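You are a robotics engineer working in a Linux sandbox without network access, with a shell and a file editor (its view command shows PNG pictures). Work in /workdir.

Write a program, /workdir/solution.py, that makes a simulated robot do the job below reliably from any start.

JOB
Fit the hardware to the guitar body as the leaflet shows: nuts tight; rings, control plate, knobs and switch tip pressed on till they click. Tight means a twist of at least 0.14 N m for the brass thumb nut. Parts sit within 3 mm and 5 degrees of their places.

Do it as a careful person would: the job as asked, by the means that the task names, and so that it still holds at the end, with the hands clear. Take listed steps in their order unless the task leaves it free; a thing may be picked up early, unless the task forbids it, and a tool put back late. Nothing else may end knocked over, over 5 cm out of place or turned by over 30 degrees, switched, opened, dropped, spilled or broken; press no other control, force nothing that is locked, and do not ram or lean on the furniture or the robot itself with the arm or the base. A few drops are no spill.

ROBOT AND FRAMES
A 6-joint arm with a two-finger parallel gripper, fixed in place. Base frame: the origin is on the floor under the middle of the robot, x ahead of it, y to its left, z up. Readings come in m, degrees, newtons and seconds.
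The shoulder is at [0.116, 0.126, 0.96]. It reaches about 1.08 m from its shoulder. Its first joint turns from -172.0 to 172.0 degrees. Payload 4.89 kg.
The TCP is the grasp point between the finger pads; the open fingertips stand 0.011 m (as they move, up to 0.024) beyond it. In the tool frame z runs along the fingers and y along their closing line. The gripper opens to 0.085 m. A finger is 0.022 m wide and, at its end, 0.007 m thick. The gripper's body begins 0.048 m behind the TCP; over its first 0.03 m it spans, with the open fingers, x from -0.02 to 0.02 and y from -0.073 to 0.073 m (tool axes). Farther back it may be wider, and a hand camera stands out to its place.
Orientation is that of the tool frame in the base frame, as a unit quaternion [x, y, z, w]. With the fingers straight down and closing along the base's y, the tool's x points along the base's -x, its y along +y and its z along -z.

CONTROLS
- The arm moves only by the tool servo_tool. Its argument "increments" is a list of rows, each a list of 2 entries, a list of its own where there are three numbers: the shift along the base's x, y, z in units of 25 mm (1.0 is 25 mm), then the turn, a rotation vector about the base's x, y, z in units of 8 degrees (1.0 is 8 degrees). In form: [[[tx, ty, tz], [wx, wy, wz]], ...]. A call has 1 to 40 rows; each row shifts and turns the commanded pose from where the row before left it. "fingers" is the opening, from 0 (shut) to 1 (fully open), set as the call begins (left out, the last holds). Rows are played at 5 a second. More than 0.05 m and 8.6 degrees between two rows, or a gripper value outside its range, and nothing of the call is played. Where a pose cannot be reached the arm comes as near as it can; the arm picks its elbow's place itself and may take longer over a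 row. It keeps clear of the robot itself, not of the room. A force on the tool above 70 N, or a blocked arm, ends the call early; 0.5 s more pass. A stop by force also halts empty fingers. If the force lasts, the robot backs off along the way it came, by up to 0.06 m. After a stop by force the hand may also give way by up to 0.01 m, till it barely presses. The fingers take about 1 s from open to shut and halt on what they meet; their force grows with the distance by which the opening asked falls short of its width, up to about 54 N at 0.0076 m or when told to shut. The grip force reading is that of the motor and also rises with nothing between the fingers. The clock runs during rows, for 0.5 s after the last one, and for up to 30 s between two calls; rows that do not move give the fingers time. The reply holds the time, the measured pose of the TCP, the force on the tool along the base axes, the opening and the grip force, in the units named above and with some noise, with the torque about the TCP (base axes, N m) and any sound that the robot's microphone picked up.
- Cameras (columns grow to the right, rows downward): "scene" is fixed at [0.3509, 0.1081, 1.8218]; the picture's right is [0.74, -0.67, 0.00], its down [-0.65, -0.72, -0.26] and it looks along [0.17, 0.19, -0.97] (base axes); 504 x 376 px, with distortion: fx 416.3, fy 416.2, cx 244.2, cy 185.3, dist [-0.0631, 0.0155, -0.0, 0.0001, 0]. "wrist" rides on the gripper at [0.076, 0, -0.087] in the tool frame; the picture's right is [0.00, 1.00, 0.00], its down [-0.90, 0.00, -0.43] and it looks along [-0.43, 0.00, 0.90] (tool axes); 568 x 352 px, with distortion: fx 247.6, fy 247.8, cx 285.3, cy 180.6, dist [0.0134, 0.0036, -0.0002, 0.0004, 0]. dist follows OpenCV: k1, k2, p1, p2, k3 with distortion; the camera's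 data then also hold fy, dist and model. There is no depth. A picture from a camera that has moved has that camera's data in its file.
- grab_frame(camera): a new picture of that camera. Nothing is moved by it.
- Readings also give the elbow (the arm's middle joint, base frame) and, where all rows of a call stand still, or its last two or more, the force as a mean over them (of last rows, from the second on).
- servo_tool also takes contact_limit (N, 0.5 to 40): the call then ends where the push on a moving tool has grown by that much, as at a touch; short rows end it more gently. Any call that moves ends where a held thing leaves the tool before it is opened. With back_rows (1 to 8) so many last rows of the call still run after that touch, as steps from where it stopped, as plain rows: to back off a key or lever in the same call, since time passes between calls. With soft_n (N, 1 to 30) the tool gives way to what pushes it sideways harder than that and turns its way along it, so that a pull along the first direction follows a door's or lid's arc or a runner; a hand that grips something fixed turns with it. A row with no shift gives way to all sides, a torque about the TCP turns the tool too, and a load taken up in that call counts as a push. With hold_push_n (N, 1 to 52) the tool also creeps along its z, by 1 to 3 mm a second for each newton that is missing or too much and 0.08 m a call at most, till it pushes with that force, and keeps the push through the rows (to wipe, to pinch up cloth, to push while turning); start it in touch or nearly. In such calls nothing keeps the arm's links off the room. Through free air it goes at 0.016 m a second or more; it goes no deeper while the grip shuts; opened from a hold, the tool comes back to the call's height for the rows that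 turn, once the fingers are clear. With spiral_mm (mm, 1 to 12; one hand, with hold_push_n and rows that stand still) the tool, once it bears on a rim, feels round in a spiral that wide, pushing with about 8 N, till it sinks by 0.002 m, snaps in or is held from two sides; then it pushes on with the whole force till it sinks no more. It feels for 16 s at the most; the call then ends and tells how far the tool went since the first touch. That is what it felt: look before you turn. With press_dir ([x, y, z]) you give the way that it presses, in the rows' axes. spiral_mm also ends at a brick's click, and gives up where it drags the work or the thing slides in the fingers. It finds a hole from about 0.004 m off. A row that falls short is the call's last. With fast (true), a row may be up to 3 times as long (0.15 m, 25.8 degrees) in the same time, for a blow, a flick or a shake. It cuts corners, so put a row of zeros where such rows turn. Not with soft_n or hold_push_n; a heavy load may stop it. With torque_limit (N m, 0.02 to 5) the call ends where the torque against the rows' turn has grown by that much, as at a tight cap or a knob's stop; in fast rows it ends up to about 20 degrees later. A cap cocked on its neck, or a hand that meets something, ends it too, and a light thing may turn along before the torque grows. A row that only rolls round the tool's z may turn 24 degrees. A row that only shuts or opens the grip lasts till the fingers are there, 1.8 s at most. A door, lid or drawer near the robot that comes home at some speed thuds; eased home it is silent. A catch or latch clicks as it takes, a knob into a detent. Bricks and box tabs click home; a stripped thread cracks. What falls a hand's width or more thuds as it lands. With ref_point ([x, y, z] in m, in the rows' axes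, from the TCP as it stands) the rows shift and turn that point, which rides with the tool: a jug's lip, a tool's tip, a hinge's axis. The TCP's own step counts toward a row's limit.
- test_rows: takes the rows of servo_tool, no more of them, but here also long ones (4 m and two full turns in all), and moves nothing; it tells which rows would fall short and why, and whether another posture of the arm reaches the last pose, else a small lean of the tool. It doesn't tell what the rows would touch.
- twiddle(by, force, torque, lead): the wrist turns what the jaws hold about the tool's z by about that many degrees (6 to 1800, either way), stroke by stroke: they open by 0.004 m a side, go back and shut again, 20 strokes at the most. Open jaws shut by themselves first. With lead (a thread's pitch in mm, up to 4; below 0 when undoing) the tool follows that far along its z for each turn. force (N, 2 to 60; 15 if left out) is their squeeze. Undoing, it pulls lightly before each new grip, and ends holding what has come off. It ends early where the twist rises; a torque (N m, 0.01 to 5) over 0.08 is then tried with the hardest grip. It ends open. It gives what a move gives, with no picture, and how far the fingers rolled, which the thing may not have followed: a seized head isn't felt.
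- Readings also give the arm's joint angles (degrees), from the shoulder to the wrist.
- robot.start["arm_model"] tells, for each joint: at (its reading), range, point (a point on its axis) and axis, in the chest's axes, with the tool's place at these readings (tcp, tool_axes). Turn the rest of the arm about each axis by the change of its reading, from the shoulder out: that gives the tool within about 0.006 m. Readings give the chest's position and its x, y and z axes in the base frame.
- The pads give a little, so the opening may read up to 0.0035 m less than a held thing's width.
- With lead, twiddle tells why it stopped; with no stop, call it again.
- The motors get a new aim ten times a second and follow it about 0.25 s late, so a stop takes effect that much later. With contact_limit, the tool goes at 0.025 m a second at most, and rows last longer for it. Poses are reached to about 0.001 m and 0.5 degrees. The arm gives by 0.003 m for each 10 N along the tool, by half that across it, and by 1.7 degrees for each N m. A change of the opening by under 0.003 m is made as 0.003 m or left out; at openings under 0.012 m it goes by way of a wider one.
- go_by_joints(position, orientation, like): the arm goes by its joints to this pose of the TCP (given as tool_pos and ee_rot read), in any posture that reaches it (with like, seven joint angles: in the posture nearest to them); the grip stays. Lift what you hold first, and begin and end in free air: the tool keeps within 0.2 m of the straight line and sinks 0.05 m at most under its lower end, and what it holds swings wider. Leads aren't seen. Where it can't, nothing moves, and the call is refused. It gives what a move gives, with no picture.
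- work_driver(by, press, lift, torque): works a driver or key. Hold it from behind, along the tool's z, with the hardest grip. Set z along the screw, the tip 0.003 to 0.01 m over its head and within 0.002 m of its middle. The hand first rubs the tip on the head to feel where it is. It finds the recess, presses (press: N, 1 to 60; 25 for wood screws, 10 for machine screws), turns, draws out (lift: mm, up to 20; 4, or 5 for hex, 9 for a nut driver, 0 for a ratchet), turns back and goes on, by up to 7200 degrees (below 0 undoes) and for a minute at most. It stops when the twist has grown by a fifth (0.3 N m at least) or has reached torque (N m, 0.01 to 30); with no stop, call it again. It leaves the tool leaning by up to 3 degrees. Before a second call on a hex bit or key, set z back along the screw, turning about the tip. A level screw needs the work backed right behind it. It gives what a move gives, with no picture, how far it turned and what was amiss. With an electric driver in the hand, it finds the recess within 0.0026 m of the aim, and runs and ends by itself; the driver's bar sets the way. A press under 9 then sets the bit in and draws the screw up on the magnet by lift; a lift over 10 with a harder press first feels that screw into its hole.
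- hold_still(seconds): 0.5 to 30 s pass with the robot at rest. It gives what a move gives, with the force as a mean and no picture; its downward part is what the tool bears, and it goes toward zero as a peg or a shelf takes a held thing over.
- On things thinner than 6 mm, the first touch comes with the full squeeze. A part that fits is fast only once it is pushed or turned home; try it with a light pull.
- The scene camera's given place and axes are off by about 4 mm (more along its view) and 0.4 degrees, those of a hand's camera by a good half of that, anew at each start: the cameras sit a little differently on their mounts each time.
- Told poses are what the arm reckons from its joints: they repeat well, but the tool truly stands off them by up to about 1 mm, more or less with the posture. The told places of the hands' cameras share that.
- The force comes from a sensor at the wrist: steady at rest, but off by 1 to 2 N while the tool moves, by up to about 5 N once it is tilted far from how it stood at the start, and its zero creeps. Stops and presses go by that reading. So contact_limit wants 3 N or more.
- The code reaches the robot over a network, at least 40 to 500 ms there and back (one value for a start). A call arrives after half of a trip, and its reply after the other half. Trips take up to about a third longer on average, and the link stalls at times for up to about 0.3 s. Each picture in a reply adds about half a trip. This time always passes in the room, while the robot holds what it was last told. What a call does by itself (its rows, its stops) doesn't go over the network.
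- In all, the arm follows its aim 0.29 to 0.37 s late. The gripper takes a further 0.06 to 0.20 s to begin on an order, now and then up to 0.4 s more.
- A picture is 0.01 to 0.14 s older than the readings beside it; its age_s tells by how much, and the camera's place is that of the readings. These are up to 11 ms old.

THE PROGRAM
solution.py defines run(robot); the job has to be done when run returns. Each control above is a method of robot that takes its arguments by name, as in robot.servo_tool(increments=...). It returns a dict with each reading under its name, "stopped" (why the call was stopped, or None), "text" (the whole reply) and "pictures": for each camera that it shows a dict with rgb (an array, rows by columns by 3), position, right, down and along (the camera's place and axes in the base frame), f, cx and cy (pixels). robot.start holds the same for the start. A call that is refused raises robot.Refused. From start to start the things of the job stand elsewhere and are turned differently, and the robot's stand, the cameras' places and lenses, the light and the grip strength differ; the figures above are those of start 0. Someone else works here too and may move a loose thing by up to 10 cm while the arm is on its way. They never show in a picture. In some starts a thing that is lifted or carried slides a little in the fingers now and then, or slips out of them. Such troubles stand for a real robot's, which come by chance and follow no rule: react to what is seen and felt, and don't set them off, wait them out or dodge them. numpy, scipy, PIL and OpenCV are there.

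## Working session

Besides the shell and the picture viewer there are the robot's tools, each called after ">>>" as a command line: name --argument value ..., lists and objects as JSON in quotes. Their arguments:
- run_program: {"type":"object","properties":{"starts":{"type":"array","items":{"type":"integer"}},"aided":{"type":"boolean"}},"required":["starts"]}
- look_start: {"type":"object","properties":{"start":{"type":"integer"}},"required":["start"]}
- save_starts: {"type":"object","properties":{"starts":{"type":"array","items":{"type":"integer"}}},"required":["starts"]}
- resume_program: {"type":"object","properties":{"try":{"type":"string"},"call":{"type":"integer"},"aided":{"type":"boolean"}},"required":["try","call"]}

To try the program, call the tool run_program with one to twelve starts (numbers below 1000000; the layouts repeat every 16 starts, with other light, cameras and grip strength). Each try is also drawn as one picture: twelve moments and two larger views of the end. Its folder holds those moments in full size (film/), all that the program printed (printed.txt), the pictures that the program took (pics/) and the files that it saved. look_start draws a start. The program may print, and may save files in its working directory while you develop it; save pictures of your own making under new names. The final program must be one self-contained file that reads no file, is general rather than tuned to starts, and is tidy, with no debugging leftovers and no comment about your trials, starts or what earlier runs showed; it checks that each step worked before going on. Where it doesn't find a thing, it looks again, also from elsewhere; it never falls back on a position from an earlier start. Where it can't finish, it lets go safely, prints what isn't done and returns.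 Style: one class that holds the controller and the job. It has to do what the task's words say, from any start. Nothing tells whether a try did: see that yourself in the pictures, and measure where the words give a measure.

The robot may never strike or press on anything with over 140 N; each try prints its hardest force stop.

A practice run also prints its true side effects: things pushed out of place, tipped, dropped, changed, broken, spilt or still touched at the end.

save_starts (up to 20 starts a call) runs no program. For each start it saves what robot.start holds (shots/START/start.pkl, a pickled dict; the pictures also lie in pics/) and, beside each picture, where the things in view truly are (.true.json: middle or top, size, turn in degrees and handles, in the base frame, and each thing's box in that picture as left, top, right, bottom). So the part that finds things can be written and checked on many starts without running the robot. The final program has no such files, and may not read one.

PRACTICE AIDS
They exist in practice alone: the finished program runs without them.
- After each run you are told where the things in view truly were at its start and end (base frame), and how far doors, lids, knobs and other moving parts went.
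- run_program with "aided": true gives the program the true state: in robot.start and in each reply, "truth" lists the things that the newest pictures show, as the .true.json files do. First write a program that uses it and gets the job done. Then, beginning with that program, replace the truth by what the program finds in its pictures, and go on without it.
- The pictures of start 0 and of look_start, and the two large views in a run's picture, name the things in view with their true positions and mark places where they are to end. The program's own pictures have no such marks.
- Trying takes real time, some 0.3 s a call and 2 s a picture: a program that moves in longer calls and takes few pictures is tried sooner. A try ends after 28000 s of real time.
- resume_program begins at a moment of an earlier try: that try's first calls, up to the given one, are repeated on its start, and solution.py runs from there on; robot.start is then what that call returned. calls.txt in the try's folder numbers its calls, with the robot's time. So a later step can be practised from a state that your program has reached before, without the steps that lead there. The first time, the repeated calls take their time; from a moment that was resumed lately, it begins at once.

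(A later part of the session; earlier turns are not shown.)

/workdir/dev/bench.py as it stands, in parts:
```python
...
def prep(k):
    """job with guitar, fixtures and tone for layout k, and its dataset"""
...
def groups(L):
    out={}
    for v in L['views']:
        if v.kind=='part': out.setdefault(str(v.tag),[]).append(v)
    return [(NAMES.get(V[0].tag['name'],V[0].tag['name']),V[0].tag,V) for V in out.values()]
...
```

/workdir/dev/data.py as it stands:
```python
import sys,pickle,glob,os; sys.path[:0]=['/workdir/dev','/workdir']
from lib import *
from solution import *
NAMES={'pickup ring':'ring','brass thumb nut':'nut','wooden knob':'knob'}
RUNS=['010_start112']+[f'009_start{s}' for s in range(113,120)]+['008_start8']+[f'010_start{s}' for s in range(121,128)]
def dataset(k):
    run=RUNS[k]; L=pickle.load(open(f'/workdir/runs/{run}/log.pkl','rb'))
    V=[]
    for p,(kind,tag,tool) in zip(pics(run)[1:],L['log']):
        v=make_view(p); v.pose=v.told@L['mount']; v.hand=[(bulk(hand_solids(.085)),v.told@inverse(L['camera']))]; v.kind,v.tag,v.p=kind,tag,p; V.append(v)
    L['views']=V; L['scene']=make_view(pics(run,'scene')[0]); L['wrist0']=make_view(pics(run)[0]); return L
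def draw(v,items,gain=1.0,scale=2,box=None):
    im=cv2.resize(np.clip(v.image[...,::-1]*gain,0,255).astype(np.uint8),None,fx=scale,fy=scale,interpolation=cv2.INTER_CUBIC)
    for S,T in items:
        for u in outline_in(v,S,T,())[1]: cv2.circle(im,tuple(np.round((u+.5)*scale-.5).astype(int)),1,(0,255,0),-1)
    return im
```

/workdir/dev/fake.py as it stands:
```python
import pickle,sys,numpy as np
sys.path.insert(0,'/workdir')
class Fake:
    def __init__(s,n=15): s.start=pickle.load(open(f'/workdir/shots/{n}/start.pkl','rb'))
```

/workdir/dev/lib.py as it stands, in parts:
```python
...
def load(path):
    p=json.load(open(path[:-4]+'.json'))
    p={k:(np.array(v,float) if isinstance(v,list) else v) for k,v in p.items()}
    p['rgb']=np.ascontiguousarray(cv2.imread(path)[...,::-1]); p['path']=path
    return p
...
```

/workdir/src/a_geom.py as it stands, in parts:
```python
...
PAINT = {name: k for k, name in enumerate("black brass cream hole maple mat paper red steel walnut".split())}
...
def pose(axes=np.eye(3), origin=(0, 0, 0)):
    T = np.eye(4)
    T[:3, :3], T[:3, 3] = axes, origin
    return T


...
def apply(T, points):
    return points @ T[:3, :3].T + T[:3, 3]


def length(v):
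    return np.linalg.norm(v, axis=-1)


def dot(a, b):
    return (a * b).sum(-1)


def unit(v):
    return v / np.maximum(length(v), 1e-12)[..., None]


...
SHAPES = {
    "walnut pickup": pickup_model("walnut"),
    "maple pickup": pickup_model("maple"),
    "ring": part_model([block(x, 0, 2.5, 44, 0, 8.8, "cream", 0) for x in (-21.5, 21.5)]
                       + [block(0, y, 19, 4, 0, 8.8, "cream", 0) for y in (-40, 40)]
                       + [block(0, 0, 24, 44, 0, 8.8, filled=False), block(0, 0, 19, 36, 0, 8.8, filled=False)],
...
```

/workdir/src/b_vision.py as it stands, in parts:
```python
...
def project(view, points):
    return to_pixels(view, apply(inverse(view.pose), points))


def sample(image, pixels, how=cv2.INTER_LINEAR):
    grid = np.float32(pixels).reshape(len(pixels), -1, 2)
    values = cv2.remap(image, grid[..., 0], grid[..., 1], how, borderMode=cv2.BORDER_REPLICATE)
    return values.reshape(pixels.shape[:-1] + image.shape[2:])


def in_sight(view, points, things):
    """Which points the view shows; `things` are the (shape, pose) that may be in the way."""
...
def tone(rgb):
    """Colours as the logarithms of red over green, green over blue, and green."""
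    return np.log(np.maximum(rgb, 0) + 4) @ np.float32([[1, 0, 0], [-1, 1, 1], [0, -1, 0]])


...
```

```bash
cd /workdir && cat src/d_job.py
```

```text
    # ---- fitting the parts

    def shift_guitar(self, T):
        """Take the guitar, with what is fitted to it, to lie at T."""
        for slot in self.slots:
            if slot.part:
                slot.part.pose = T @ inverse(self.guitar) @ slot.part.pose
        self.guitar = T

    def place_of(self, slot, height):
        """The pose of a part at a height over its place; the controls follow the plate as it was fitted."""
        T = self.guitar @ shift(z=height) @ slot.pose
        plate = self.slots[PLATE]
        if plate.done and slot.name in ("switch tip", "knob"):
            point = apply(plate.part.pose @ inverse(self.guitar @ shift(z=plate.seat) @ plate.pose), T[:3, 3])
            T[:2, 3] = point[:2]
        return T

    def has_guitar_moved(self):
        """Look for the guitar from above; if it lies where it did, the hand comes back to where it was."""
        point, here = self.guitar[:3, 3], self.tool
        value, T = self.spot_guitar(self.overlook(point), point, 0.35, 4 * MM)
        if value < 0.2:
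            raise RuntimeError("the guitar body is no longer in sight")
        if length(apply(T, GUITAR.rim) - apply(self.guitar, GUITAR.rim)).max() < 5 * MM:
            self.travel(here)
            return False
        self.shift_guitar(T)
        return True

    def sight_guitar(self, view):
        """Correct the guitar's place, and that of the plate on it, from a view near by; tells whether it is there."""
        load = [(self.held.shape, self.tool @ inverse(self.grasp))] if self.held else []
        others = load + [thing for thing in self.things() if thing[0] is not GUITAR]
        T = fit(GUITAR, self.guitar, [view], (2, 2, 0.1, 0.02, 0.02, 0.7), (4, 3, 2, 1.5, 1.2), others)
        if edge_match(GUITAR, T, [view], others) < 0.38:
            return not self.has_guitar_moved()
        self.shift_guitar(T)
        if self.slots[PLATE].done:
            plate = self.slots[PLATE].part
            plate.pose = fit(plate.shape, plate.pose, [view], (0.7, 0.7, 0.1, 0.02, 0.02, 0.5), (2, 1.5, 1.2),
                             load + self.things(but=plate))
        return True

    def take_bearings(self):
        """Look at the load and at the guitar under it; tells whether the guitar is where it was."""
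        view = self.look()
        if not self.sight_load(view):
            raise RuntimeError(f"the {self.held.name} has shifted in the fingers")
        return self.sight_guitar(view)

    def insert(self, slot, spin):
        """Bring the held part over its place, line it up and lower it in."""
        def tool_at(height):
            return self.place_of(slot, height) @ spin @ self.grasp

        for _ in range(3):
            self.travel(tool_at(max(slot.entry + 0.011, 0.026)))
            if self.take_bearings():
                break
        self.sounds, bias = "", np.zeros(3)
        for _ in range(4):
            self.go(tool_at(slot.entry + 5 * MM), step=0.015)
            if not self.take_bearings():
                raise RuntimeError("the guitar body has moved")
            if self.room(tool_at(slot.rest + 3 * MM)[None], self.width + 4 * MM, self.things())[0] < -MM:
                raise RuntimeError(f"the {slot.name} has shifted too far in the fingers")
            self.home_in(shift(*bias) @ tool_at(slot.entry + 2 * MM))
            came_down = self.feed(tool_at(slot.rest), max(1.5 * MM, 0.5 * (slot.entry - slot.rest)))
            lean = np.cross(rotation_between(tool_at(slot.rest), self.tool), Z)
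            if came_down and length(lean) < 2:
                slot.part = self.held
                return self.release()
            if slot.entry == 0 and length(lean) > 1:
                bias += unit(lean) * MM
            self.go(shift(z=tool_at(slot.entry + 7 * MM)[2, 3] - self.tool[2, 3]) @ self.tool, step=5 * MM)
        raise RuntimeError(f"the {slot.name} does not go in")

    def feed(self, goal, within):
        """Lower the held part, feeling round if it lands on a rim; tells whether it came near enough to the goal."""
        self.play([self.STILL] * 3)
        self.tare = self.force
        self.lower(shift(z=goal[2, 3] - 2 * MM - self.tool[2, 3]) @ self.tool, MM, 6)
        if self.tool[2, 3] - goal[2, 3] > 1.5 * MM:
            self.play([self.STILL] * 5, hold_push_n=12, spiral_mm=2, press_dir=[0, 0, -1])
        self.ease()
        off = self.tool[:3, 3] - goal[:3, 3]
        return off[2] < within and length(off[:2]) < 4.5 * MM

    def measure(self, slot, views, lowest, highest):
        """Whether the views show a slot's part in its place, between these heights; if so its pose is corrected."""
        part, others = slot.part, self.things(but=slot.part)
        height = np.clip(apply(inverse(self.guitar), part.pose[:3, 3])[2], lowest, highest)
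        place = self.place_of(slot, height)
        T = fit(part.shape, place, views, (1.5, 1.5, 2, 1.5, 1.5, 2), (4, 3, 2, 1.5, 1.2), others)
        off = inverse(place) @ T
        skew = 0.0 if part.shape.is_round else yaw_of(off)
        if (score(part.shape, T, views, others) < 0.27 or length(off[:2, 3]) > 2.5 * MM or abs(skew) > 4
                or angle(off[:3, 2], Z) > 5 or not lowest - 2 * MM < height + off[2, 3] < highest + 2 * MM):
            return False
        part.pose = place @ shift(*off[:3, 3]) @ turn(Z, skew)
        return True

    def inspect(self, slot, lowest, highest):
        """Look whether a slot's part lies in its place, between these heights; in doubt from two more sides."""
        centre = apply(self.place_of(slot, lowest), slot.part.shape.centre) + 6 * MM * Z
        for bearings, slant in (((45, 135), 35), ((0, 180), 20)):
            views = [self.aim(centre, 0.165, self.slanted(bearing, slant), but=slot.part) for bearing in bearings]
            if self.sight_guitar(views[-1]) and self.measure(slot, views, lowest, highest):
                return True
        return False

    def from_above(self, slot, height, opening):
        """Bring the fingertips, pointing straight down, to 8 mm over a height on a slot's part."""
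        part = slot.part
        grip = shift(z=height + finger_reach(opening)) @ turn(Y, 180) @ turn(Z, 90)
        poses = np.array([part.pose @ turn(Z, spin) @ grip for spin in (ANY_TURN if part.shape.is_round else HALF_TURNS)])
        rolls = abs(self.posture(poses).roll - self.posture(self.tool).roll)
        _, k, _ = self.easiest(poses, 0.02 * rolls, opening, self.things(but=part))
        if k is None:
            raise RuntimeError(f"no room for the hand over the {slot.name}")
        self.travel(shift(z=part.shape.high[2] - height + 8 * MM) @ poses[k], opening)
        self.home_in(shift(z=part.shape.high[2] - height + 4 * MM) @ poses[k], 0.5 * MM)
        self.set_fingers(opening)
        self.tare = self.force
        return poses[k]

    def press(self, slot):
        """Press a part home with the fingertips, harder and harder till it clicks."""
        touch = self.from_above(slot, *slot.press)
        home = touch[2, 3] + self.place_of(slot, slot.seat)[2, 3] - slot.part.pose[2, 3]
        self.lower(shift(z=home - 2 * MM - self.tool[2, 3]) @ self.tool, 2 * MM, 5)
        clicked, self.sounds = "snap" in self.sounds, ""
        for force in (25, 40, 52):
            self.play([self.STILL] * 10, hold_push_n=force)
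            self.play([self.STILL] * 2)
            is_down = self.tool[2, 3] - home < 0.5 * MM
            if "snap" in self.sounds or clicked and is_down:
                break
        self.ease()
        self.go(self.raised(self.tool, self.tool[2, 3] + 0.03), step=0.01)
        if "snap" not in self.sounds and not is_down:
            raise RuntimeError(f"the {slot.name} did not click home")

    def tighten(self, slot):
        """Screw a nut down till it is tight."""
        opening = 2 * slot.part.shape.high[0] + 8 * MM
        grip = self.from_above(slot, 3.5 * MM, opening)
        if not self.lower(grip, 2 * MM, 6):
            raise RuntimeError("the fingers met something beside the nut")
        self.home_in(grip, MM, 0.6 * MM, 3 * MM * Z)
        for _ in range(5):
            stop = self.read(self.robot.twiddle(by=1800, force=15, torque=self.NUT_TORQUE, lead=1.0))["stopped"]
            if stop:
                break
        self.set_fingers(opening)
        self.go(self.raised(self.tool, self.tool[2, 3] + 0.03), step=0.01)
        if "torque asked for" not in str(stop):
            raise RuntimeError("the nut did not come tight")
        if not self.inspect(slot, slot.seat, slot.seat):
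            raise RuntimeError("the nut is not down on the tailpiece")

    def bring(self, slot):
        """One go at getting a part into its slot. It may only be set down for a better grasp,
        and one that fell from the fingers right over the slot may be in it already."""
        part = min((p for p in self.loose() if p.name == slot.name),
                   key=lambda p: -1.0 if p.pose is None else length(p.pose[:2, 3] - self.arm.base[:2]) - p.staged)
        place = self.place_of(slot, slot.rest)
        if part.pose is None and length(part.seen[:2] - place[:2, 3]) < 0.02:
            slot.part, part.pose = part, place
            return
        views = self.locate(part)
        targets = np.array([place @ turn(Z, spin) for spin in part.shape.spins])
        plan = direct = self.plan(part, targets, np.zeros(len(targets)), -slot.rest, 27 if part.shape.is_round else 40)
        if direct is None or (direct.steep or direct.shallow) and not (part.staged and part.pose[2, 2] > 0.9):
            plan = self.plan_regrasp(part) or direct
        if plan is None or part.misses > 2:
            part.staged, part.misses = False, 0
            return self.shove(part)
        part.misses += 1
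        self.pick(part, plan, views)
        part.staged, part.misses = False, 0
        if plan is direct:
            self.insert(slot, inverse(place) @ plan.target)
        else:
            self.set_down(plan.target)

    def fill(self, slot):
        """One go at a slot, from wherever it has got to; tells whether it is done."""
        if not slot.part:
            self.bring(slot)
        if not slot.part:
            return False
        if not self.inspect(slot, slot.seat, max(slot.rest, (slot.rest + slot.entry) / 2 * (slot.press is not None))):
            slot.part = None
            raise RuntimeError(f"the {slot.name} is not in its place")
        if slot.press is not None:
            self.press(slot)
        elif slot.name == "nut":
            self.tighten(slot)
        slot.part.pose[2, 3] = self.place_of(slot, slot.seat)[2, 3]
        slot.done = True
        return True

    def review(self):
        """Look the finished work over; a part that does not show in its place counts as not done."""
        views = [self.aim(self.on_guitar(x, y, 0.01), 0.19, self.slanted(bearing, 30))
                 for x, y in ((0.02, 0), (-0.08, -0.04)) for bearing in (45, 135)]
        self.sight_guitar(views[-1])
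        for slot in self.slots:
            slot.done = self.measure(slot, views, slot.seat, slot.seat) or self.inspect(slot, slot.seat, slot.seat)
        return True

    # ---- the job

    def recover(self):
        """After a step that failed: empty the hand safely and lift it clear."""
        part = self.held
        if self.has_lost_load():
            part.seen = apply(self.tool @ inverse(self.grasp), part.shape.centre)
            part.pose, part.staged, self.held = None, False, None
        if not self.held:
            self.set_fingers(self.opening + 8 * MM)
            return self.go(self.raised(self.tool, self.tool[2, 3] + 0.03), step=0.01)
        self.go(self.raised(self.tool, self.tool[2, 3] + 0.02), step=8 * MM)
        part.pose = self.tool @ inverse(self.grasp)
        for up in sorted((Z, X, -X, Y, -Y, -Z), key=lambda up: -up @ (part.pose[2, :3] + 0.8 * Z)):
            targets, costs = self.free_places(part, resting(part.shape, up))
            k = self.easiest(targets @ self.grasp, costs, self.width + 6 * MM, self.things())[1] if len(costs) else None
            if k is not None:
                return self.set_down(targets[k])
        self.lower(shift(z=self.table - self.tool[2, 3]) @ self.tool, 4 * MM, 4)
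        self.release()

    def attempt(self, step, *arguments):
        """Run a step; returns what it tells, or None after trouble."""
        try:
            return bool(step(*arguments))
        except (RuntimeError, self.robot.Refused) as trouble:
            print(f"Trouble: {trouble}")
            return None

    def persist(self, goes, step, *arguments):
        """Repeat a step till it tells that it is done, making the hand safe after any trouble."""
        for _ in range(goes):
            outcome = self.attempt(step, *arguments)
            if outcome:
                return True
            if outcome is None and all(self.attempt(self.recover) is None for _ in range(3)):
                break
        return False

    def do(self):
        """Fit the parts in their order, stopping at one that can't be fitted, and end with the hand clear."""
        if self.persist(2, self.survey) and all(self.persist(14, self.fill, slot) for slot in self.slots):
            self.persist(2, self.review)
        self.attempt(self.go, self.raised(self.tool, self.table + 0.25))
        missing = [slot.name for slot in self.slots if not slot.done]
        print(f"Not done: {', '.join(missing)}" if missing else "All the hardware is fitted.")


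def run(robot):
    GuitarJob(robot).do()
```

```bash
cd /workdir && cat dev/t9.py; echo ------; cat dev/runs.py; echo ------; cat dev/x_stress.py; echo ------; cat dev/stress.sh dev/drops.sh dev/brief.sh; echo -----; cat dev/x_debug.py; echo ----; cat dev/ed.py; ls; ls tries 2>/dev/null | tail -20
```

```text
import sys,time; sys.path.insert(0,'/workdir/dev')
from runs import *
V=views('027_start3'); ims=[]; S=SHAPES['bridge']
for cs in ((346,348,350),(352,354,356),(303,305,307)):
    vs=[V[c] for c in cs]; G=thing(V[346] if cs[0]>340 else vs[0],'bridge'); job=job_at(vs[0],('bridge',G[:3,3])); 
    for name,g in (('true',G),('flip',G@turn(Y,180,np.array([0,0,.0055])))):
        v,T=job.settle(S,g,vs,0.0 if cs[0]>340 else .009); o=job.things()
        print(cs,name,"%.2f"%v,"edge %.2f paint %.2f"%(edge_match(S,T,vs,o,.3),paint_match(S,T,vs,o)),np.round(apply(T,S.centre)-apply(G,S.centre),4),np.round(rotation_between(g,T),1))
        if cs[0]==346: ims+=[show(w,apply(T,S.centre),[(S,T)],size=130,scale=2.4,text=name) for w in vs]
        for w in vs:
            p,n=apply(T,S.faces[:,:3]),S.faces[:,3:]@T[:3,:3].T; seen=(dot(unit(w.pose[:3,3]-p),n)>.35)&(S.paints==PAINT['brass']); seen[seen]=in_sight(w,p[seen]+n[seen]*2e-4,[(S,T)]) if seen.any() else False
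            if seen.any(): print('    ',seen.sum(),np.round(np.median(tone(sample(w.image,project(w,p[seen])))-w.table,0),2))
cv2.imwrite('dev/a.png',np.vstack([np.hstack(ims[:3]),np.hstack(ims[3:])]))
------
import sys,pickle,glob,os; sys.path[:0]=['/workdir/dev','/workdir']
from lib import *
from solution import *
ALL=dict(SHAPES,guitar=GUITAR,mat=MAT,leaflet=LEAFLET)
def rundir(r): return sorted(glob.glob(f'/workdir/runs/*{r}*'))[-1]
def views(r):
    d=rundir(r); out={e['call']:e for e in pickle.load(open(d+'/views.pkl','rb'))}
    class D(dict):
        def __missing__(s,k):
            e=out[k]; told,f,m,lens=e['cam']
            p=dict(rgb=cv2.imdecode(e['jpg'],1),right=told[:3,0],down=told[:3,1],along=told[:3,2],position=told[:3,3],f=f[0],fy=f[1],cx=m[0],cy=m[1],dist=lens)
            v=make_view(p); v.pose=e['pose']; v.table=e['tone']; v.hand=[(bulk(hand_solids(e['opening'])),e['tool'])]
            v.e=e; v.p=p; v.things=[(ALL[n],T) for n,T in e['things'] if T is not None]; s[k]=v; return v
    D.calls=sorted(out); D.info=out; return D()
def show(v,centre,items=(),size=70,scale=5,gain=1.0,text=None,others=()):
    u=project(v,np.array(centre)[None])[0]; M=np.array([[scale,0,size*scale/2-u[0]*scale],[0,scale,size*scale/2-u[1]*scale]])
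    im=cv2.warpAffine(v.p['rgb'],M,(int(size*scale),int(size*scale)),flags=cv2.INTER_CUBIC); im=np.ascontiguousarray(np.clip(im[...,::-1]*gain,0,255).astype(np.uint8))
    for S,T in items:
        for q in outline_in(v,S,T,others)[1]: cv2.circle(im,tuple(np.round(M@[*q,1]).astype(int)),1,(0,255,0),-1)
    if text is not None: cv2.putText(im,str(text),(3,14),0,.5,(0,255,255),1)
    return im
def thing(v,name,near=None):
    c=[T for n,T in v.e['things'] if n==name]
    return c[0] if near is None else min(c,key=lambda T:length(T[:3,3]-near))

from fake import Fake
def job_at(v,without=None):
    """a job that knows what the run knew at a view; `without` = (name, near) is left out"""
    job=GuitarJob(Fake()); job.tone=v.e['tone']; job.mats=[]
    skip=thing(v,*without) if without and any(n==without[0] for n,_ in v.e['things']) else None
    for n,T in v.e['things']:
        if n=='guitar': job.guitar=T; job.table=T[2,3]-.04
        elif n=='mat': job.mats.append((MAT,T))
        elif n=='leaflet': job.stand_leaflet(T)
        elif T is not skip: [p for p in job.parts if p.name==n and p.pose is None][0].pose=T
    return job
def locates(r):
    """groups of calls that belong to one close look: (name, centre, calls)"""
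    import re
    V=views(r); out=[]
    for l in open(rundir(r)+'/log.txt'):
        m=re.match(r"\[(\d+) t\d+\]    cand ([a-z ]+) \['(\S+) \[([^\]]*)\] t(\d+)",l)
        if m:
            c=int(m[1]); calls=[]
            while c in V.info and 'locate' in V.info[c]['why'][-3:] and 'hunt' not in V.info[c]['why'] and len(calls)<3: calls.insert(0,c); c-=2
            if calls: out.append((m[2],np.array(eval(m[4])),calls,float(m[3]),int(m[5])))
    return V,out
------


# ================= development only: forced drops =================
_RNG = np.random.default_rng(SEED)
class Stress(Debug):
    armed = None; dropped = {}
    def pick(self, part, plan, views):
        super().pick(part, plan, views)
        n = self.dropped.get(id(self.slot), 0)
        self.armed = _RNG.uniform(0, 1) if n < DROPS and (ONLY is None or part.name in ONLY) else None
    def move(self, *goals, step=0.04, **options):
        if self.held and self.armed is not None and not options:
            poses = self.way(self.tool, goals, step)
            rows = [self.row(b[:3, 3] - a[:3, 3], rotation_between(a, b)) for a, b in zip([self.tool] + poses, poses)] + [self.STILL]
            late = self.armed > 0.8
            if len(goals) > 1 and not late or len(goals) == 1 and late:
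                moving = [k for k, r in enumerate(rows) if np.abs(r[0]).max() > 0.1 or np.abs(r[1]).max() > 0.2] or [0]
                k = moving[min(int(self.armed / 0.8 * len(moving)), len(moving) - 1)] if not late else 0
                self.armed = None; self.dropped[id(self.slot)] = self.dropped.get(id(self.slot), 0) + 1
                if k: self.play(rows[:k])
                self.log("DROP", self.held.name, self.body(self.tool @ inverse(self.grasp)), "row", k, "of", len(rows))
                self.read(self.robot.servo_tool(increments=rows[k:k + 3], fingers=min((self.width + 7 * MM) / self.FULL_OPENING, 1)))
                self.play([self.STILL] * 4, fingers=max(self.width - self.SQUEEZE, 0) / self.FULL_OPENING)
                return False if self.reply["stopped"] else super().move(*goals[-2:], step=step)
        return super().move(*goals, step=step, **options)
    def tighten(self, slot):
        if not FAST: return super().tighten(slot)
    def do(self):
        self.persist(2, self.survey)
        for slot in self.slots:
            if not self.persist(9, self.fill, slot):
                self.log("GAVE UP", slot.name, loud=True)
                if slot.name == "control plate": break
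        self.attempt(self.go, self.raised(self.tool, self.table + 0.25))
Debug.attempt = lambda self, step, *a: _quiet(self, step, *a)
def _quiet(self, step, *a):
    try: return bool(step(*a))
    except (RuntimeError, self.robot.Refused) as e:
        if step.__name__ != "fill": self.log("TROUBLE in", step.__name__, e, loud=True)
_log = Debug.log
Debug.log = lambda self, *a, loud=False: _log(self, *a, loud=loud and not str(a[0]).startswith(("HUNT", "inspect")))
Debug = Stress
------
# stress.sh SEED DROPS ONLY(python) FAST
cd /workdir; echo "SEED, DROPS, ONLY, FAST = ${1:-0}, ${2:-1}, ${3:-None}, ${4:-True}" > /tmp/cfg.py; sed 's/default_rng(SEED)/default_rng([SEED, int(time.time())])/' dev/x_stress.py > /tmp/xs.py; bash dev/build.sh dev/x_debug.py /tmp/cfg.py /tmp/xs.py; python3 -c "import solution"
#!/bin/bash
# what followed each drop
for r in "$@"; do echo "--- $r"; grep -E "DROP|TROUBLE|HUNT|SHOVE|GAVE|   close|\] pick |\] done|FAR|Error|end t|force on|thud" runs/$r/log.txt | python3 -c "
import sys,re
on=False; out=''
for l in sys.stdin:
    m=re.match(r'\[(\d+) t\d+\]\s+(.*)',l) or ['','','CRASH']; c,t=m[1],m[2]
    if t.startswith('DROP') or (not on and re.match('TROUBLE|SHOVE|GAVE|HUNT|.*FAR|.*force on',t)):
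        if out: print(out)
        on=True; out=c+' '+(re.sub(r'\.\d','',t.split(' row')[0])[:90])+':'; continue
    if not on: continue
    if t.startswith('close'): m=re.search(r'(\S+) (\[.*\] t\d+|None)',t); out+=' c%s(%s)'%(m[1][1:],m[2].split()[-1])
    elif t.startswith('pick'): out+=' P'+re.search(r'tilt (\S+)',t)[1]+'s'*('shallow' in t)
    elif t.startswith('TROUBLE'): out+='' if 'slipped' in t else ' !%s[%s]'%(c,' '.join(t.split()[-3:]))
    elif t.startswith('done'): print(out,'OK'); out=''; on=False
    elif t.startswith('GAVE'): print(out,'GAVE UP',c); out=''; on=False
    else: out+=' '+('FORCE '+c if 'force on' in t else t.split()[0] if t.split()[0].isupper() else t[-20:])
print(out)
"; done
#!/bin/bash
# unusual lines of a run's log
for r in "$@"; do echo "--- $r"; grep -E "TROUBLE|HUNT|set_down|spiral|False|shallow|slipped|Error|end t|thud|crack|force" runs/$r/log.txt | grep -v "the tool went" | cut -c1-190; 
grep -E "   close " runs/$r/log.txt | awk '{for(i=1;i<=NF;i++) if ($i ~ /^-?[0-9]\.[0-9][0-9]$/ && $i<0.45) {print; break}}' | cut -c1-120; done
-----


# ================= development only =================
import time, pickle, traceback
def _r(v, k=1): return np.round(np.asarray(v, float), k).tolist()
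def _rel(A, B):
    D = inverse(A) @ B
    return _r(np.r_[D[:3, 3] * 1000, Rotation.from_matrix(D[:3, :3]).as_rotvec(degrees=True)])
_LOG = open("log.txt", "w")
_SCORES = []; _EDGES = []
_score = score; _edge = edge_match
def score(*a):
    v = _score(*a); _SCORES.append(v); return v
def edge_match(*a):
    v = _edge(*a); _EDGES.append(v); return v
_RAW = [None]; _make_view = make_view
def make_view(p):
    _RAW[0] = np.ascontiguousarray(p["rgb"]); return _make_view(p)
class Debug(GuitarJob):
    calls = 0; views = []; npic = 0
    def log(self, *a, loud=False):
        print("[%d t%.0f]" % (self.calls, self.reply["t"]), *a, file=_LOG, flush=True)
        if loud: print("[%d]" % self.calls, *a)
    def body(self, T): return _r(apply(inverse(self.guitar), T[:3, 3]) * 1000) if self.guitar is not None else _r(T[:3, 3], 3)
    def read(self, reply):
        r = super().read(reply)
        if reply is not self.robot.start: self.calls += 1
        extra = {k: v for k, v in reply.items() if k not in ('t','tool_pos','ee_rot','force','moment','grip_width','gripper_force','joint angles','elbow','chest position','chest axes','stopped','text','pictures','truth','mean force','stops so far','arm_model',"joints allow a turn about the tool's z of") and not k.startswith('stopped in')}
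        if extra or reply.get("stopped") and "changed by as much" not in reply["stopped"]: self.log("   reply", str(reply.get("stopped"))[:110], extra, "tcp", self.body(self.tool) if hasattr(self, "guitar") else "", "w%.1f" % (self.opening * 1e3), "F", _r(self.force))
        return r
    def look(self):
        v = super().look(); self.calls += 1
        self.views.append(dict(call=self.calls, jpg=cv2.imencode(".jpg", _RAW[0], [cv2.IMWRITE_JPEG_QUALITY, 97, cv2.IMWRITE_JPEG_SAMPLING_FACTOR, cv2.IMWRITE_JPEG_SAMPLING_FACTOR_444])[1], cam=(v.told, v.focal, v.middle, v.lens), why=[f.name for f in traceback.extract_stack()[-5:-1]], pose=v.pose, tool=self.tool, opening=self.opening, tone=self.tone, things=self.named(), held=self.held and (self.held.name, self.tool @ inverse(self.grasp))))
        return v
    def named(self):
        return [(p.name, p.pose) for p in self.parts if p.pose is not None and p is not self.held] + [("guitar", self.guitar)] + [("mat", T) for _, T in self.mats] + [("leaflet", T) for _, T in self.leaflet[:1]]
    def where(self, p): return None if p.pose is None else "%s %s t%d" % (p.name[:6], _r(apply(p.pose, p.shape.centre), 3), angle(p.pose[:3, 2], Z))
    def calibrate(self):
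        v = super().calibrate(); self.log("calibrated", _r(self.guitar[:3, 3], 4), "%.1f" % yaw_of(self.guitar), "score %.2f" % _SCORES[-1], "mount", _rel(np.eye(4), self.mount.pose)); return v
    def feel_top(self):
        h = super().feel_top(); self.log('felt', '%.1f' % ((h - self.guitar[2, 3]) * 1e3), _r(self.guitar[2, 3], 4), _rel(np.eye(4), self.mount.pose)); return h
    def survey(self):
        super().survey(); self.log("survey missing", [p.name for p in self.parts if p.pose is None]); return True
    def look_closely(self, part, bearing):
        v, T, views = super().look_closely(part, bearing)
        self.log("   close", part.name, "%.2f" % v, None if T is None else "%s t%d" % (_r(apply(T, part.shape.centre), 3), angle(T[:3, 2], Z)), len(views)); return v, T, views
    def candidates(self, shape, maps, views, count):
        c = super().candidates(shape, maps, views, count)
        if maps.cell > 0.0012: self.log("   cand", [n for n in SHAPES if SHAPES[n] is shape][0], ["%.2f %s t%d" % (v, _r(apply(T, shape.centre), 3), angle(T[:3, 2], Z)) for v, T in c[:count + 1]])
        return c
    def hunt(self, part, n):
        self.log("HUNT", part.name, n, loud=True); super().hunt(part, n)
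    def pick(self, part, plan, views):
        self.log("pick", self.where(part), "c%.0f w%.0f+%.0f tilt %.0f/%.0f" % (plan.cost, plan.width * 1e3, (plan.opening - plan.width) * 1e3, angle(plan.take[:3, 2], -Z), angle((plan.target @ plan.grasp)[:3, 2], -Z)), "tip", _r(apply(plan.grasp, finger_reach(plan.width) * Z) * 1e3), "shallow" * int(plan.shallow))
        P, n = part.pose, len(_EDGES)
        try: super().pick(part, plan, views)
        finally: self.log("   picked w%.1f" % (self.opening * 1e3), "edges", _r(_EDGES[n:], 2), "moved", _rel(P, part.pose)[:3], "off", _rel(plan.grasp, self.grasp) if self.held else "")
    def shove(self, part):
        self.log("SHOVE", self.where(part), loud=True); super().shove(part)
    def sight_load(self, view):
        G, n = self.grasp, len(_EDGES); v = super().sight_load(view)
        c = self.held.shape.centre
        self.log("   inhand", _r((apply(inverse(self.grasp), c) - apply(inverse(G), c)) * 1e3), _rel(np.eye(4), inverse(self.grasp) @ G)[3:], _r(_EDGES[n:n + 9], 2), "w%.1f" % (self.opening * 1e3), "" if v else "FAR %.2f" % max(_EDGES[n:])); return v
    def sight_guitar(self, view):
        g, n = self.guitar, len(_EDGES); ok = super().sight_guitar(view)
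        self.log("   guitar", _rel(g, self.guitar), _r(_EDGES[n:], 2), loud=not ok or len(_EDGES) > n + 1); return ok
    def home_in(self, goal, *a):
        n = self.calls; super().home_in(goal, *a)
        if self.calls > n + 6 or length(self.force - self.tare) > 2.5: self.log("   home_in", self.calls - n, _r((self.tool[:3, 3] - goal[:3, 3]) * 1e3), "F", _r(self.force - self.tare))
    slot = SLOTS[0]
    def off(self):
        return _rel(self.guitar @ self.slot.pose, self.tool @ inverse(self.grasp))[:5] if self.held else self.body(self.tool)
    def lower(self, goal, step, limit):
        a = self.off(); ok = super().lower(goal, step, limit)
        self.log("   lower", a, "->", self.off(), "free" if ok else "touch", "F", _r(self.force - self.tare)); return ok
    def play(self, rows, **o):
        ok = super().play(rows, **o)
        if "hold_push_n" in o: self.log("   push", o, self.off(), "F", _r(self.force - self.tare))
        return ok
    def set_down(self, target):
        self.log("set_down", self.body(target), _r(target[2, :3], 0)); super().set_down(target)
    def insert(self, slot, spin):
        self.log("insert", slot.name); super().insert(slot, spin)
    def measure(self, slot, views, lo, hi):
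        ok = super().measure(slot, views, lo, hi)
        self.log("inspect", slot.name, ok, "%.2f" % _SCORES[-1], _rel(self.place_of(slot, 0), self.last_fit), loud=not ok); return ok
    def fill(self, slot):
        self.slot = slot; self.log("==== fill", slot.name); t0 = time.process_time()
        try: r = super().fill(slot)
        except RuntimeError as e: self.log("TROUBLE", e); raise
        self.log("done" if slot.done else "staged", self.sounds, "cpu %.0f" % (time.process_time() - t0)); return r
_fit = fit
def fit(*a, **k):
    Debug.last_fit = T = _fit(*a, **k); return T
def run(robot):
    job = Debug(robot)
    try: job.do()
    except Exception:
        job.log("\n".join(l[:150] for l in traceback.format_exc().splitlines() if "~~" not in l and "^^" not in l)[-700:], loud=True)
    finally:
        pickle.dump(job.views, open("views.pkl", "wb")); job.log("end t%.0f cpu %.0f" % (job.reply["t"], time.process_time()), loud=True)
----
def edit(p, *pairs):
    p='/workdir/'+p; s=open(p).read()
    for a,b in pairs:
        if isinstance(a,tuple):
            i=s.index(a[0]); j=s.index(a[1],i) if a[1] else len(s); s=s[:i]+b+s[j:]
        else:
            assert a in s, a
            s=s.replace(a,b)
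    open(p,'w').write(s)
dev
log.txt
pics
runs
shots
solution.py
src
start0
```

```bash
cd /workdir; cat dev/t_plan.py; cat dev/bench.py | head -80
```

```text
from data import *
from fake import Fake
import time
def mk(k):
    L=pickle.load(open(f'/workdir/runs/{RUNS[k]}/log.pkl','rb'))
    job=GuitarJob(Fake(k)); job.guitar=L['guitar']; job.table=job.guitar[2,3]-.04
    F,P=pickle.load(open(f'/workdir/dev/spot{k}.pkl','rb'))
    job.stand_leaflet(F[0][1]); job.mats=[(MAT,T) for _,T in F[2:]]
    P=list(P)
    for p in job.parts:
        i=[n for n,_ in P].index(p.name); p.pose=P.pop(i)[1]
    return job
def desc(job,part,plan):
    G=plan.grasp; put=plan.target@G
    return 'c%.0f w%.0f+%.0f tilt %.0f/%.0f cam %.0f/%.0f'%(plan.cost,plan.width*1e3,(plan.opening-plan.width)*1e3,angle(plan.take[:3,2],-Z),angle(put[:3,2],-Z),angle(plan.take[:3,:3]@-job.camera[:3,3],-Z),angle(put[:3,:3]@-job.camera[:3,3],-Z))+' tip %s'%np.round(apply(G,finger_reach(plan.width)*Z)*1e3).astype(int)
if __name__=='__main__':
  for k in map(int,sys.argv[1:]):
    job=mk(k); print('==',k)
    for slot in job.slots:
        loose=[p for p in job.parts if p.name==slot.name and all(p is not s.part for s in job.slots)]
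        part=min(loose,key=lambda p: np.inf if p.pose is None else length(p.pose[:2,3]-job.arm.base[:2]))
        out=''; t0=time.time()
        if part.pose is not None:
          out='r%.2f t%d '%(length(part.pose[:2,3]-job.arm.base[:2]),angle(part.pose[:3,2],Z))
          for _ in range(4):
            place=job.place_of(slot,slot.rest); targets=np.array([place@turn(Z,s) for s in part.shape.spins])
            plan=job.plan(part,targets,np.zeros(len(targets)),-slot.rest)
            if plan and not job.is_awkward(part,plan): out+=desc(job,part,plan); break
            out+='(direct %s)'%(plan and desc(job,part,plan)); plan=job.plan_regrasp(part)
            if not plan: out+='NONE'; break
            out+='STAGE '+desc(job,part,plan)+' at %s up %s | '%(np.round(apply(inverse(job.guitar),plan.target[:3,3])*1e3).astype(int),np.round(plan.target[2,:3]).astype(int)); part.pose=plan.target
        if ' tilt 0/0' not in out or 'STAGE' in out or time.time()-t0>3: print('  ',slot.name[:6],out,'%.1fs'%(time.time()-t0),flush=True)
        part.pose=job.place_of(slot,slot.seat); slot.part=part; slot.done=True
from data import *
from fake import Fake
import time
def prep(k):
    """job with guitar, fixtures and tone for layout k, and its dataset"""
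    L=dataset(k); job=GuitarJob(Fake()); job.guitar=L['guitar']; job.table=job.guitar[2,3]-.04
    f=f'/workdir/dev/cache_{k}.pkl'
    if not os.path.exists(f):
        views=[v for v in L['views'] if v.kind=='cal']
        grid = np.array(list(product(np.arange(-0.5, 0.5, 0.01), np.arange(-0.18, 0.17, 0.01), [-GUITAR_HEIGHT])))
        bare = (GUITAR.outline(grid) > 0.02) & ((abs(abs(grid[:, 0]) - MAT_OFFSET) > 0.11) | (abs(grid[:, 1]) > 0.16))
        points = apply(job.guitar, grid[bare])
        t=np.median(np.vstack([tone(sample(view.image, project(view, points)))[in_sight(view, points, [(GUITAR, job.guitar)])] for view in views]), 0)
        for v in L['views']: v.table=t
        V=[v for v in L['views'] if v.kind in('survey','cal')]
        leaf=job.find_fixture(LEAFLET,LEAFLET_LEAN,V,0,.2,.006)
        mats=[job.find_fixture(MAT,np.eye(4),[v for v in V if v.kind=='survey' and v.tag*x>0],x,0,.003) for x in (-.31,.31)]
        pickle.dump((t,leaf,mats),open(f,'wb'))
    job.tone,leaf,mats=pickle.load(open(f,'rb')); job.stand_leaflet(leaf); job.mats=[(MAT,T) for T in mats]
    for v in L['views']: v.table=job.tone
    return job,L
def groups(L):
    out={}
    for v in L['views']:
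        if v.kind=='part': out.setdefault(str(v.tag),[]).append(v)
    return [(NAMES.get(V[0].tag['name'],V[0].tag['name']),V[0].tag,V) for V in out.values()]
def close(job,name,centre,V):
    S=SHAPES[name]; frame=pose(job.guitar[:3,:3],[*centre[:2],job.table])
    maps=chart(V,frame,(S.radius+.03,)*2,MM,job.leaflet[:1]+[(GUITAR,job.guitar)])
    return ranked([job.polish(S,t,V) for t in job.candidates(S,maps,V,1)[:2]])
if __name__=='__main__':
    res={}
    for k in map(int,sys.argv[2:]):
        job,L=prep(k)
        for i,(name,t,V) in enumerate(groups(L)):
            if name in ('nut','knob','switch tip'): res[k,i]=close(job,name,t['centre'],V)[0]
    pickle.dump(res,open(f'/workdir/dev/small_{sys.argv[1]}.pkl','wb'))
```

```bash
cd /workdir && ls dev runs | head -120; cat dev/data.py | head -60; cat dev/t2.py | head -40; cat dev/t3.py | head -40
```

```text
dev:
a.png
all_a.pkl
all_b.pkl
b.png
base.py
bench.py
bodyfit.pkl
brief.sh
build.sh
cache_0.pkl
cache_1.pkl
cache_10.pkl
cache_11.pkl
cache_12.pkl
cache_13.pkl
cache_14.pkl
cache_15.pkl
cache_2.pkl
cache_3.pkl
cache_4.pkl
cache_5.pkl
cache_6.pkl
cache_7.pkl
cache_8.pkl
cache_9.pkl
colstat.py
core0.py
data.py
drops.sh
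ed.py
fake.py
fitbody.py
fitparts.py
fitsmall.py
grid.py
ins.py
k.txt
lib.py
log.txt
mos.py
mos0.png
mos1.png
o1.txt
o2.txt
runs.py
small_a.pkl
small_b.pkl
solution_017.py
spot0.pkl
spot1.pkl
spot10.pkl
spot11.pkl
spot12.pkl
spot13.pkl
spot14.pkl
spot15.pkl
spot2.pkl
spot3.pkl
spot4.pkl
spot5.pkl
spot6.pkl
spot7.pkl
spot8.pkl
spot9.pkl
src_v0
src_v1
stress.sh
t1.py
t2.py
t3.py
t4.py
t5.py
t6.py
t7.py
t8.py
t9.py
t_guitar.py
t_plan.py
t_search.py
t_show.py
t_spot.py
t_tip.py
tr.py
trace.py
x_collect.py
x_debug.py
x_manip.py
x_step.py
x_stress.py

runs:
002_start1
003_start0
004_start5
004_start6
005_start4
006_start8
007_start8
008_start8
009_start112
009_start113
009_start114
009_start115
009_start116
009_start117
009_start118
009_start119
010_start112
010_start121
010_start122
010_start123
010_start124
010_start125
010_start126
010_start127
011_start127
012_start127
013_start127
import sys,pickle,glob,os; sys.path[:0]=['/workdir/dev','/workdir']
from lib import *
from solution import *
NAMES={'pickup ring':'ring','brass thumb nut':'nut','wooden knob':'knob'}
RUNS=['010_start112']+[f'009_start{s}' for s in range(113,120)]+['008_start8']+[f'010_start{s}' for s in range(121,128)]
def dataset(k):
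    run=RUNS[k]; L=pickle.load(open(f'/workdir/runs/{run}/log.pkl','rb'))
    V=[]
    for p,(kind,tag,tool) in zip(pics(run)[1:],L['log']):
        v=make_view(p); v.pose=v.told@L['mount']; v.hand=[(bulk(hand_solids(.085)),v.told@inverse(L['camera']))]; v.kind,v.tag,v.p=kind,tag,p; V.append(v)
    L['views']=V; L['scene']=make_view(pics(run,'scene')[0]); L['wrist0']=make_view(pics(run)[0]); return L
def draw(v,items,gain=1.0,scale=2,box=None):
    im=cv2.resize(np.clip(v.image[...,::-1]*gain,0,255).astype(np.uint8),None,fx=scale,fy=scale,interpolation=cv2.INTER_CUBIC)
    for S,T in items:
        for u in outline_in(v,S,T,())[1]: cv2.circle(im,tuple(np.round((u+.5)*scale-.5).astype(int)),1,(0,255,0),-1)
    return im
from bench import *
res={}
for k in map(int,sys.argv[2:]):
    job,L=prep(k)
    for i,(name,t,V) in enumerate(groups(L)):
        res[k,i]=close(job,name,t['centre'],V)[:3]
pickle.dump(res,open(f'/workdir/dev/all_{sys.argv[1]}.pkl','wb'))
from bench import *
res={**pickle.load(open('all_a.pkl','rb')),**pickle.load(open('all_b.pkl','rb'))}
sc={}
for k in range(16):
    job,L=prep(k)
    for i,(n,t,V) in enumerate(groups(L)):
        S=SHAPES[n]; v,T=res[k,i][0]; d=length(apply(T,S.centre)-t['centre'])*1e3; a=angle(T[:3,2],Z)
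        if d>30 and v>.4: continue
        if d>3 or abs(a-t['tilt'])>3 or v<.3: print('BAD',k,i,n,'%.2f d%.1f'%(v,d),t['tilt'],round(a)); continue
        sc.setdefault(n,[]).append(v)
        if t['tilt']==90: print(k,n[:4],'%.2f flip %.2f'%(v,job.settle(S,T@turn(X,180,S.centre),V,apply(T,S.skin)[:,2].min()-job.table)[0]),end='; ')
for n in sc: print(n,np.round(np.percentile(sc[n],[0,10,50]),2))
```

```bash
cd /workdir; cat > dev/t9.py <<'E'
from bench import *
res={**pickle.load(open('/workdir/dev/all_a.pkl','rb')),**pickle.load(open('/workdir/dev/all_b.pkl','rb'))}
acc={}
for k in range(16):
    job,L=prep(k)
    for i,(n,t,V) in enumerate(groups(L)):
        if n not in('nut','bridge'): continue
        S=SHAPES[n]; v,T=res[k,i][0]
        if v<.3 or length(apply(T,S.centre)-t['centre'])>.003: continue
        for w in V:
            p,nn=apply(T,S.faces[:,:3]),S.faces[:,3:]@T[:3,:3].T; seen=(dot(unit(w.pose[:3,3]-p),nn)>.35)&(S.paints==PAINT['brass'])
            if not seen.any(): continue
            seen[seen]=in_sight(w,p[seen]+nn[seen]*2e-4,[(S,T)])
            if not seen.any(): continue
            tt=tone(sample(w.image,project(w,p[seen])))-w.table
            for q,u in zip(tt,nn[seen,2]): acc.setdefault((n,'top' if u>.8 else 'side' if u<.2 else 'mid', abs(T[2,2])>.7),[]).append(q)
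for k in sorted(acc): a=np.array(acc[k]); print(k,len(a),np.round(np.percentile(a,[10,50,90],axis=0).T,2).tolist())
E
cd dev && python3 t9.py
```

```text
('bridge', 'side', np.False_) 2 [[0.12, 0.13, 0.13], [0.47, 0.49, 0.5], [-0.62, -0.58, -0.54]]
('bridge', 'side', np.True_) 199 [[-0.09, -0.05, 0.11], [-0.07, 0.02, 0.5], [-0.84, -0.3, 0.01]]
('bridge', 'top', np.False_) 24 [[0.01, 0.05, 0.07], [0.36, 0.44, 0.48], [-0.01, 0.08, 0.22]]
('bridge', 'top', np.True_) 336 [[0.02, 0.05, 0.1], [0.5, 0.66, 0.8], [-0.35, 0.06, 0.4]]
('nut', 'mid', np.False_) 30 [[0.09, 0.15, 0.22], [0.73, 0.85, 1.2], [-0.84, -0.4, -0.01]]
('nut', 'mid', np.True_) 39 [[0.07, 0.21, 0.28], [0.68, 1.17, 1.49], [-0.98, -0.74, -0.59]]
('nut', 'side', np.False_) 53 [[0.18, 0.23, 0.31], [0.53, 0.88, 1.33], [-1.19, -0.9, -0.44]]
('nut', 'side', np.True_) 504 [[0.0, 0.24, 0.29], [0.55, 1.05, 1.38], [-1.03, -0.74, -0.48]]
('nut', 'top', np.False_) 60 [[0.01, 0.07, 0.13], [0.43, 0.68, 0.94], [-0.74, -0.11, 0.4]]
('nut', 'top', np.True_) 1760 [[0.02, 0.07, 0.19], [0.5, 0.7, 0.88], [-1.17, -0.12, 0.33]]
```

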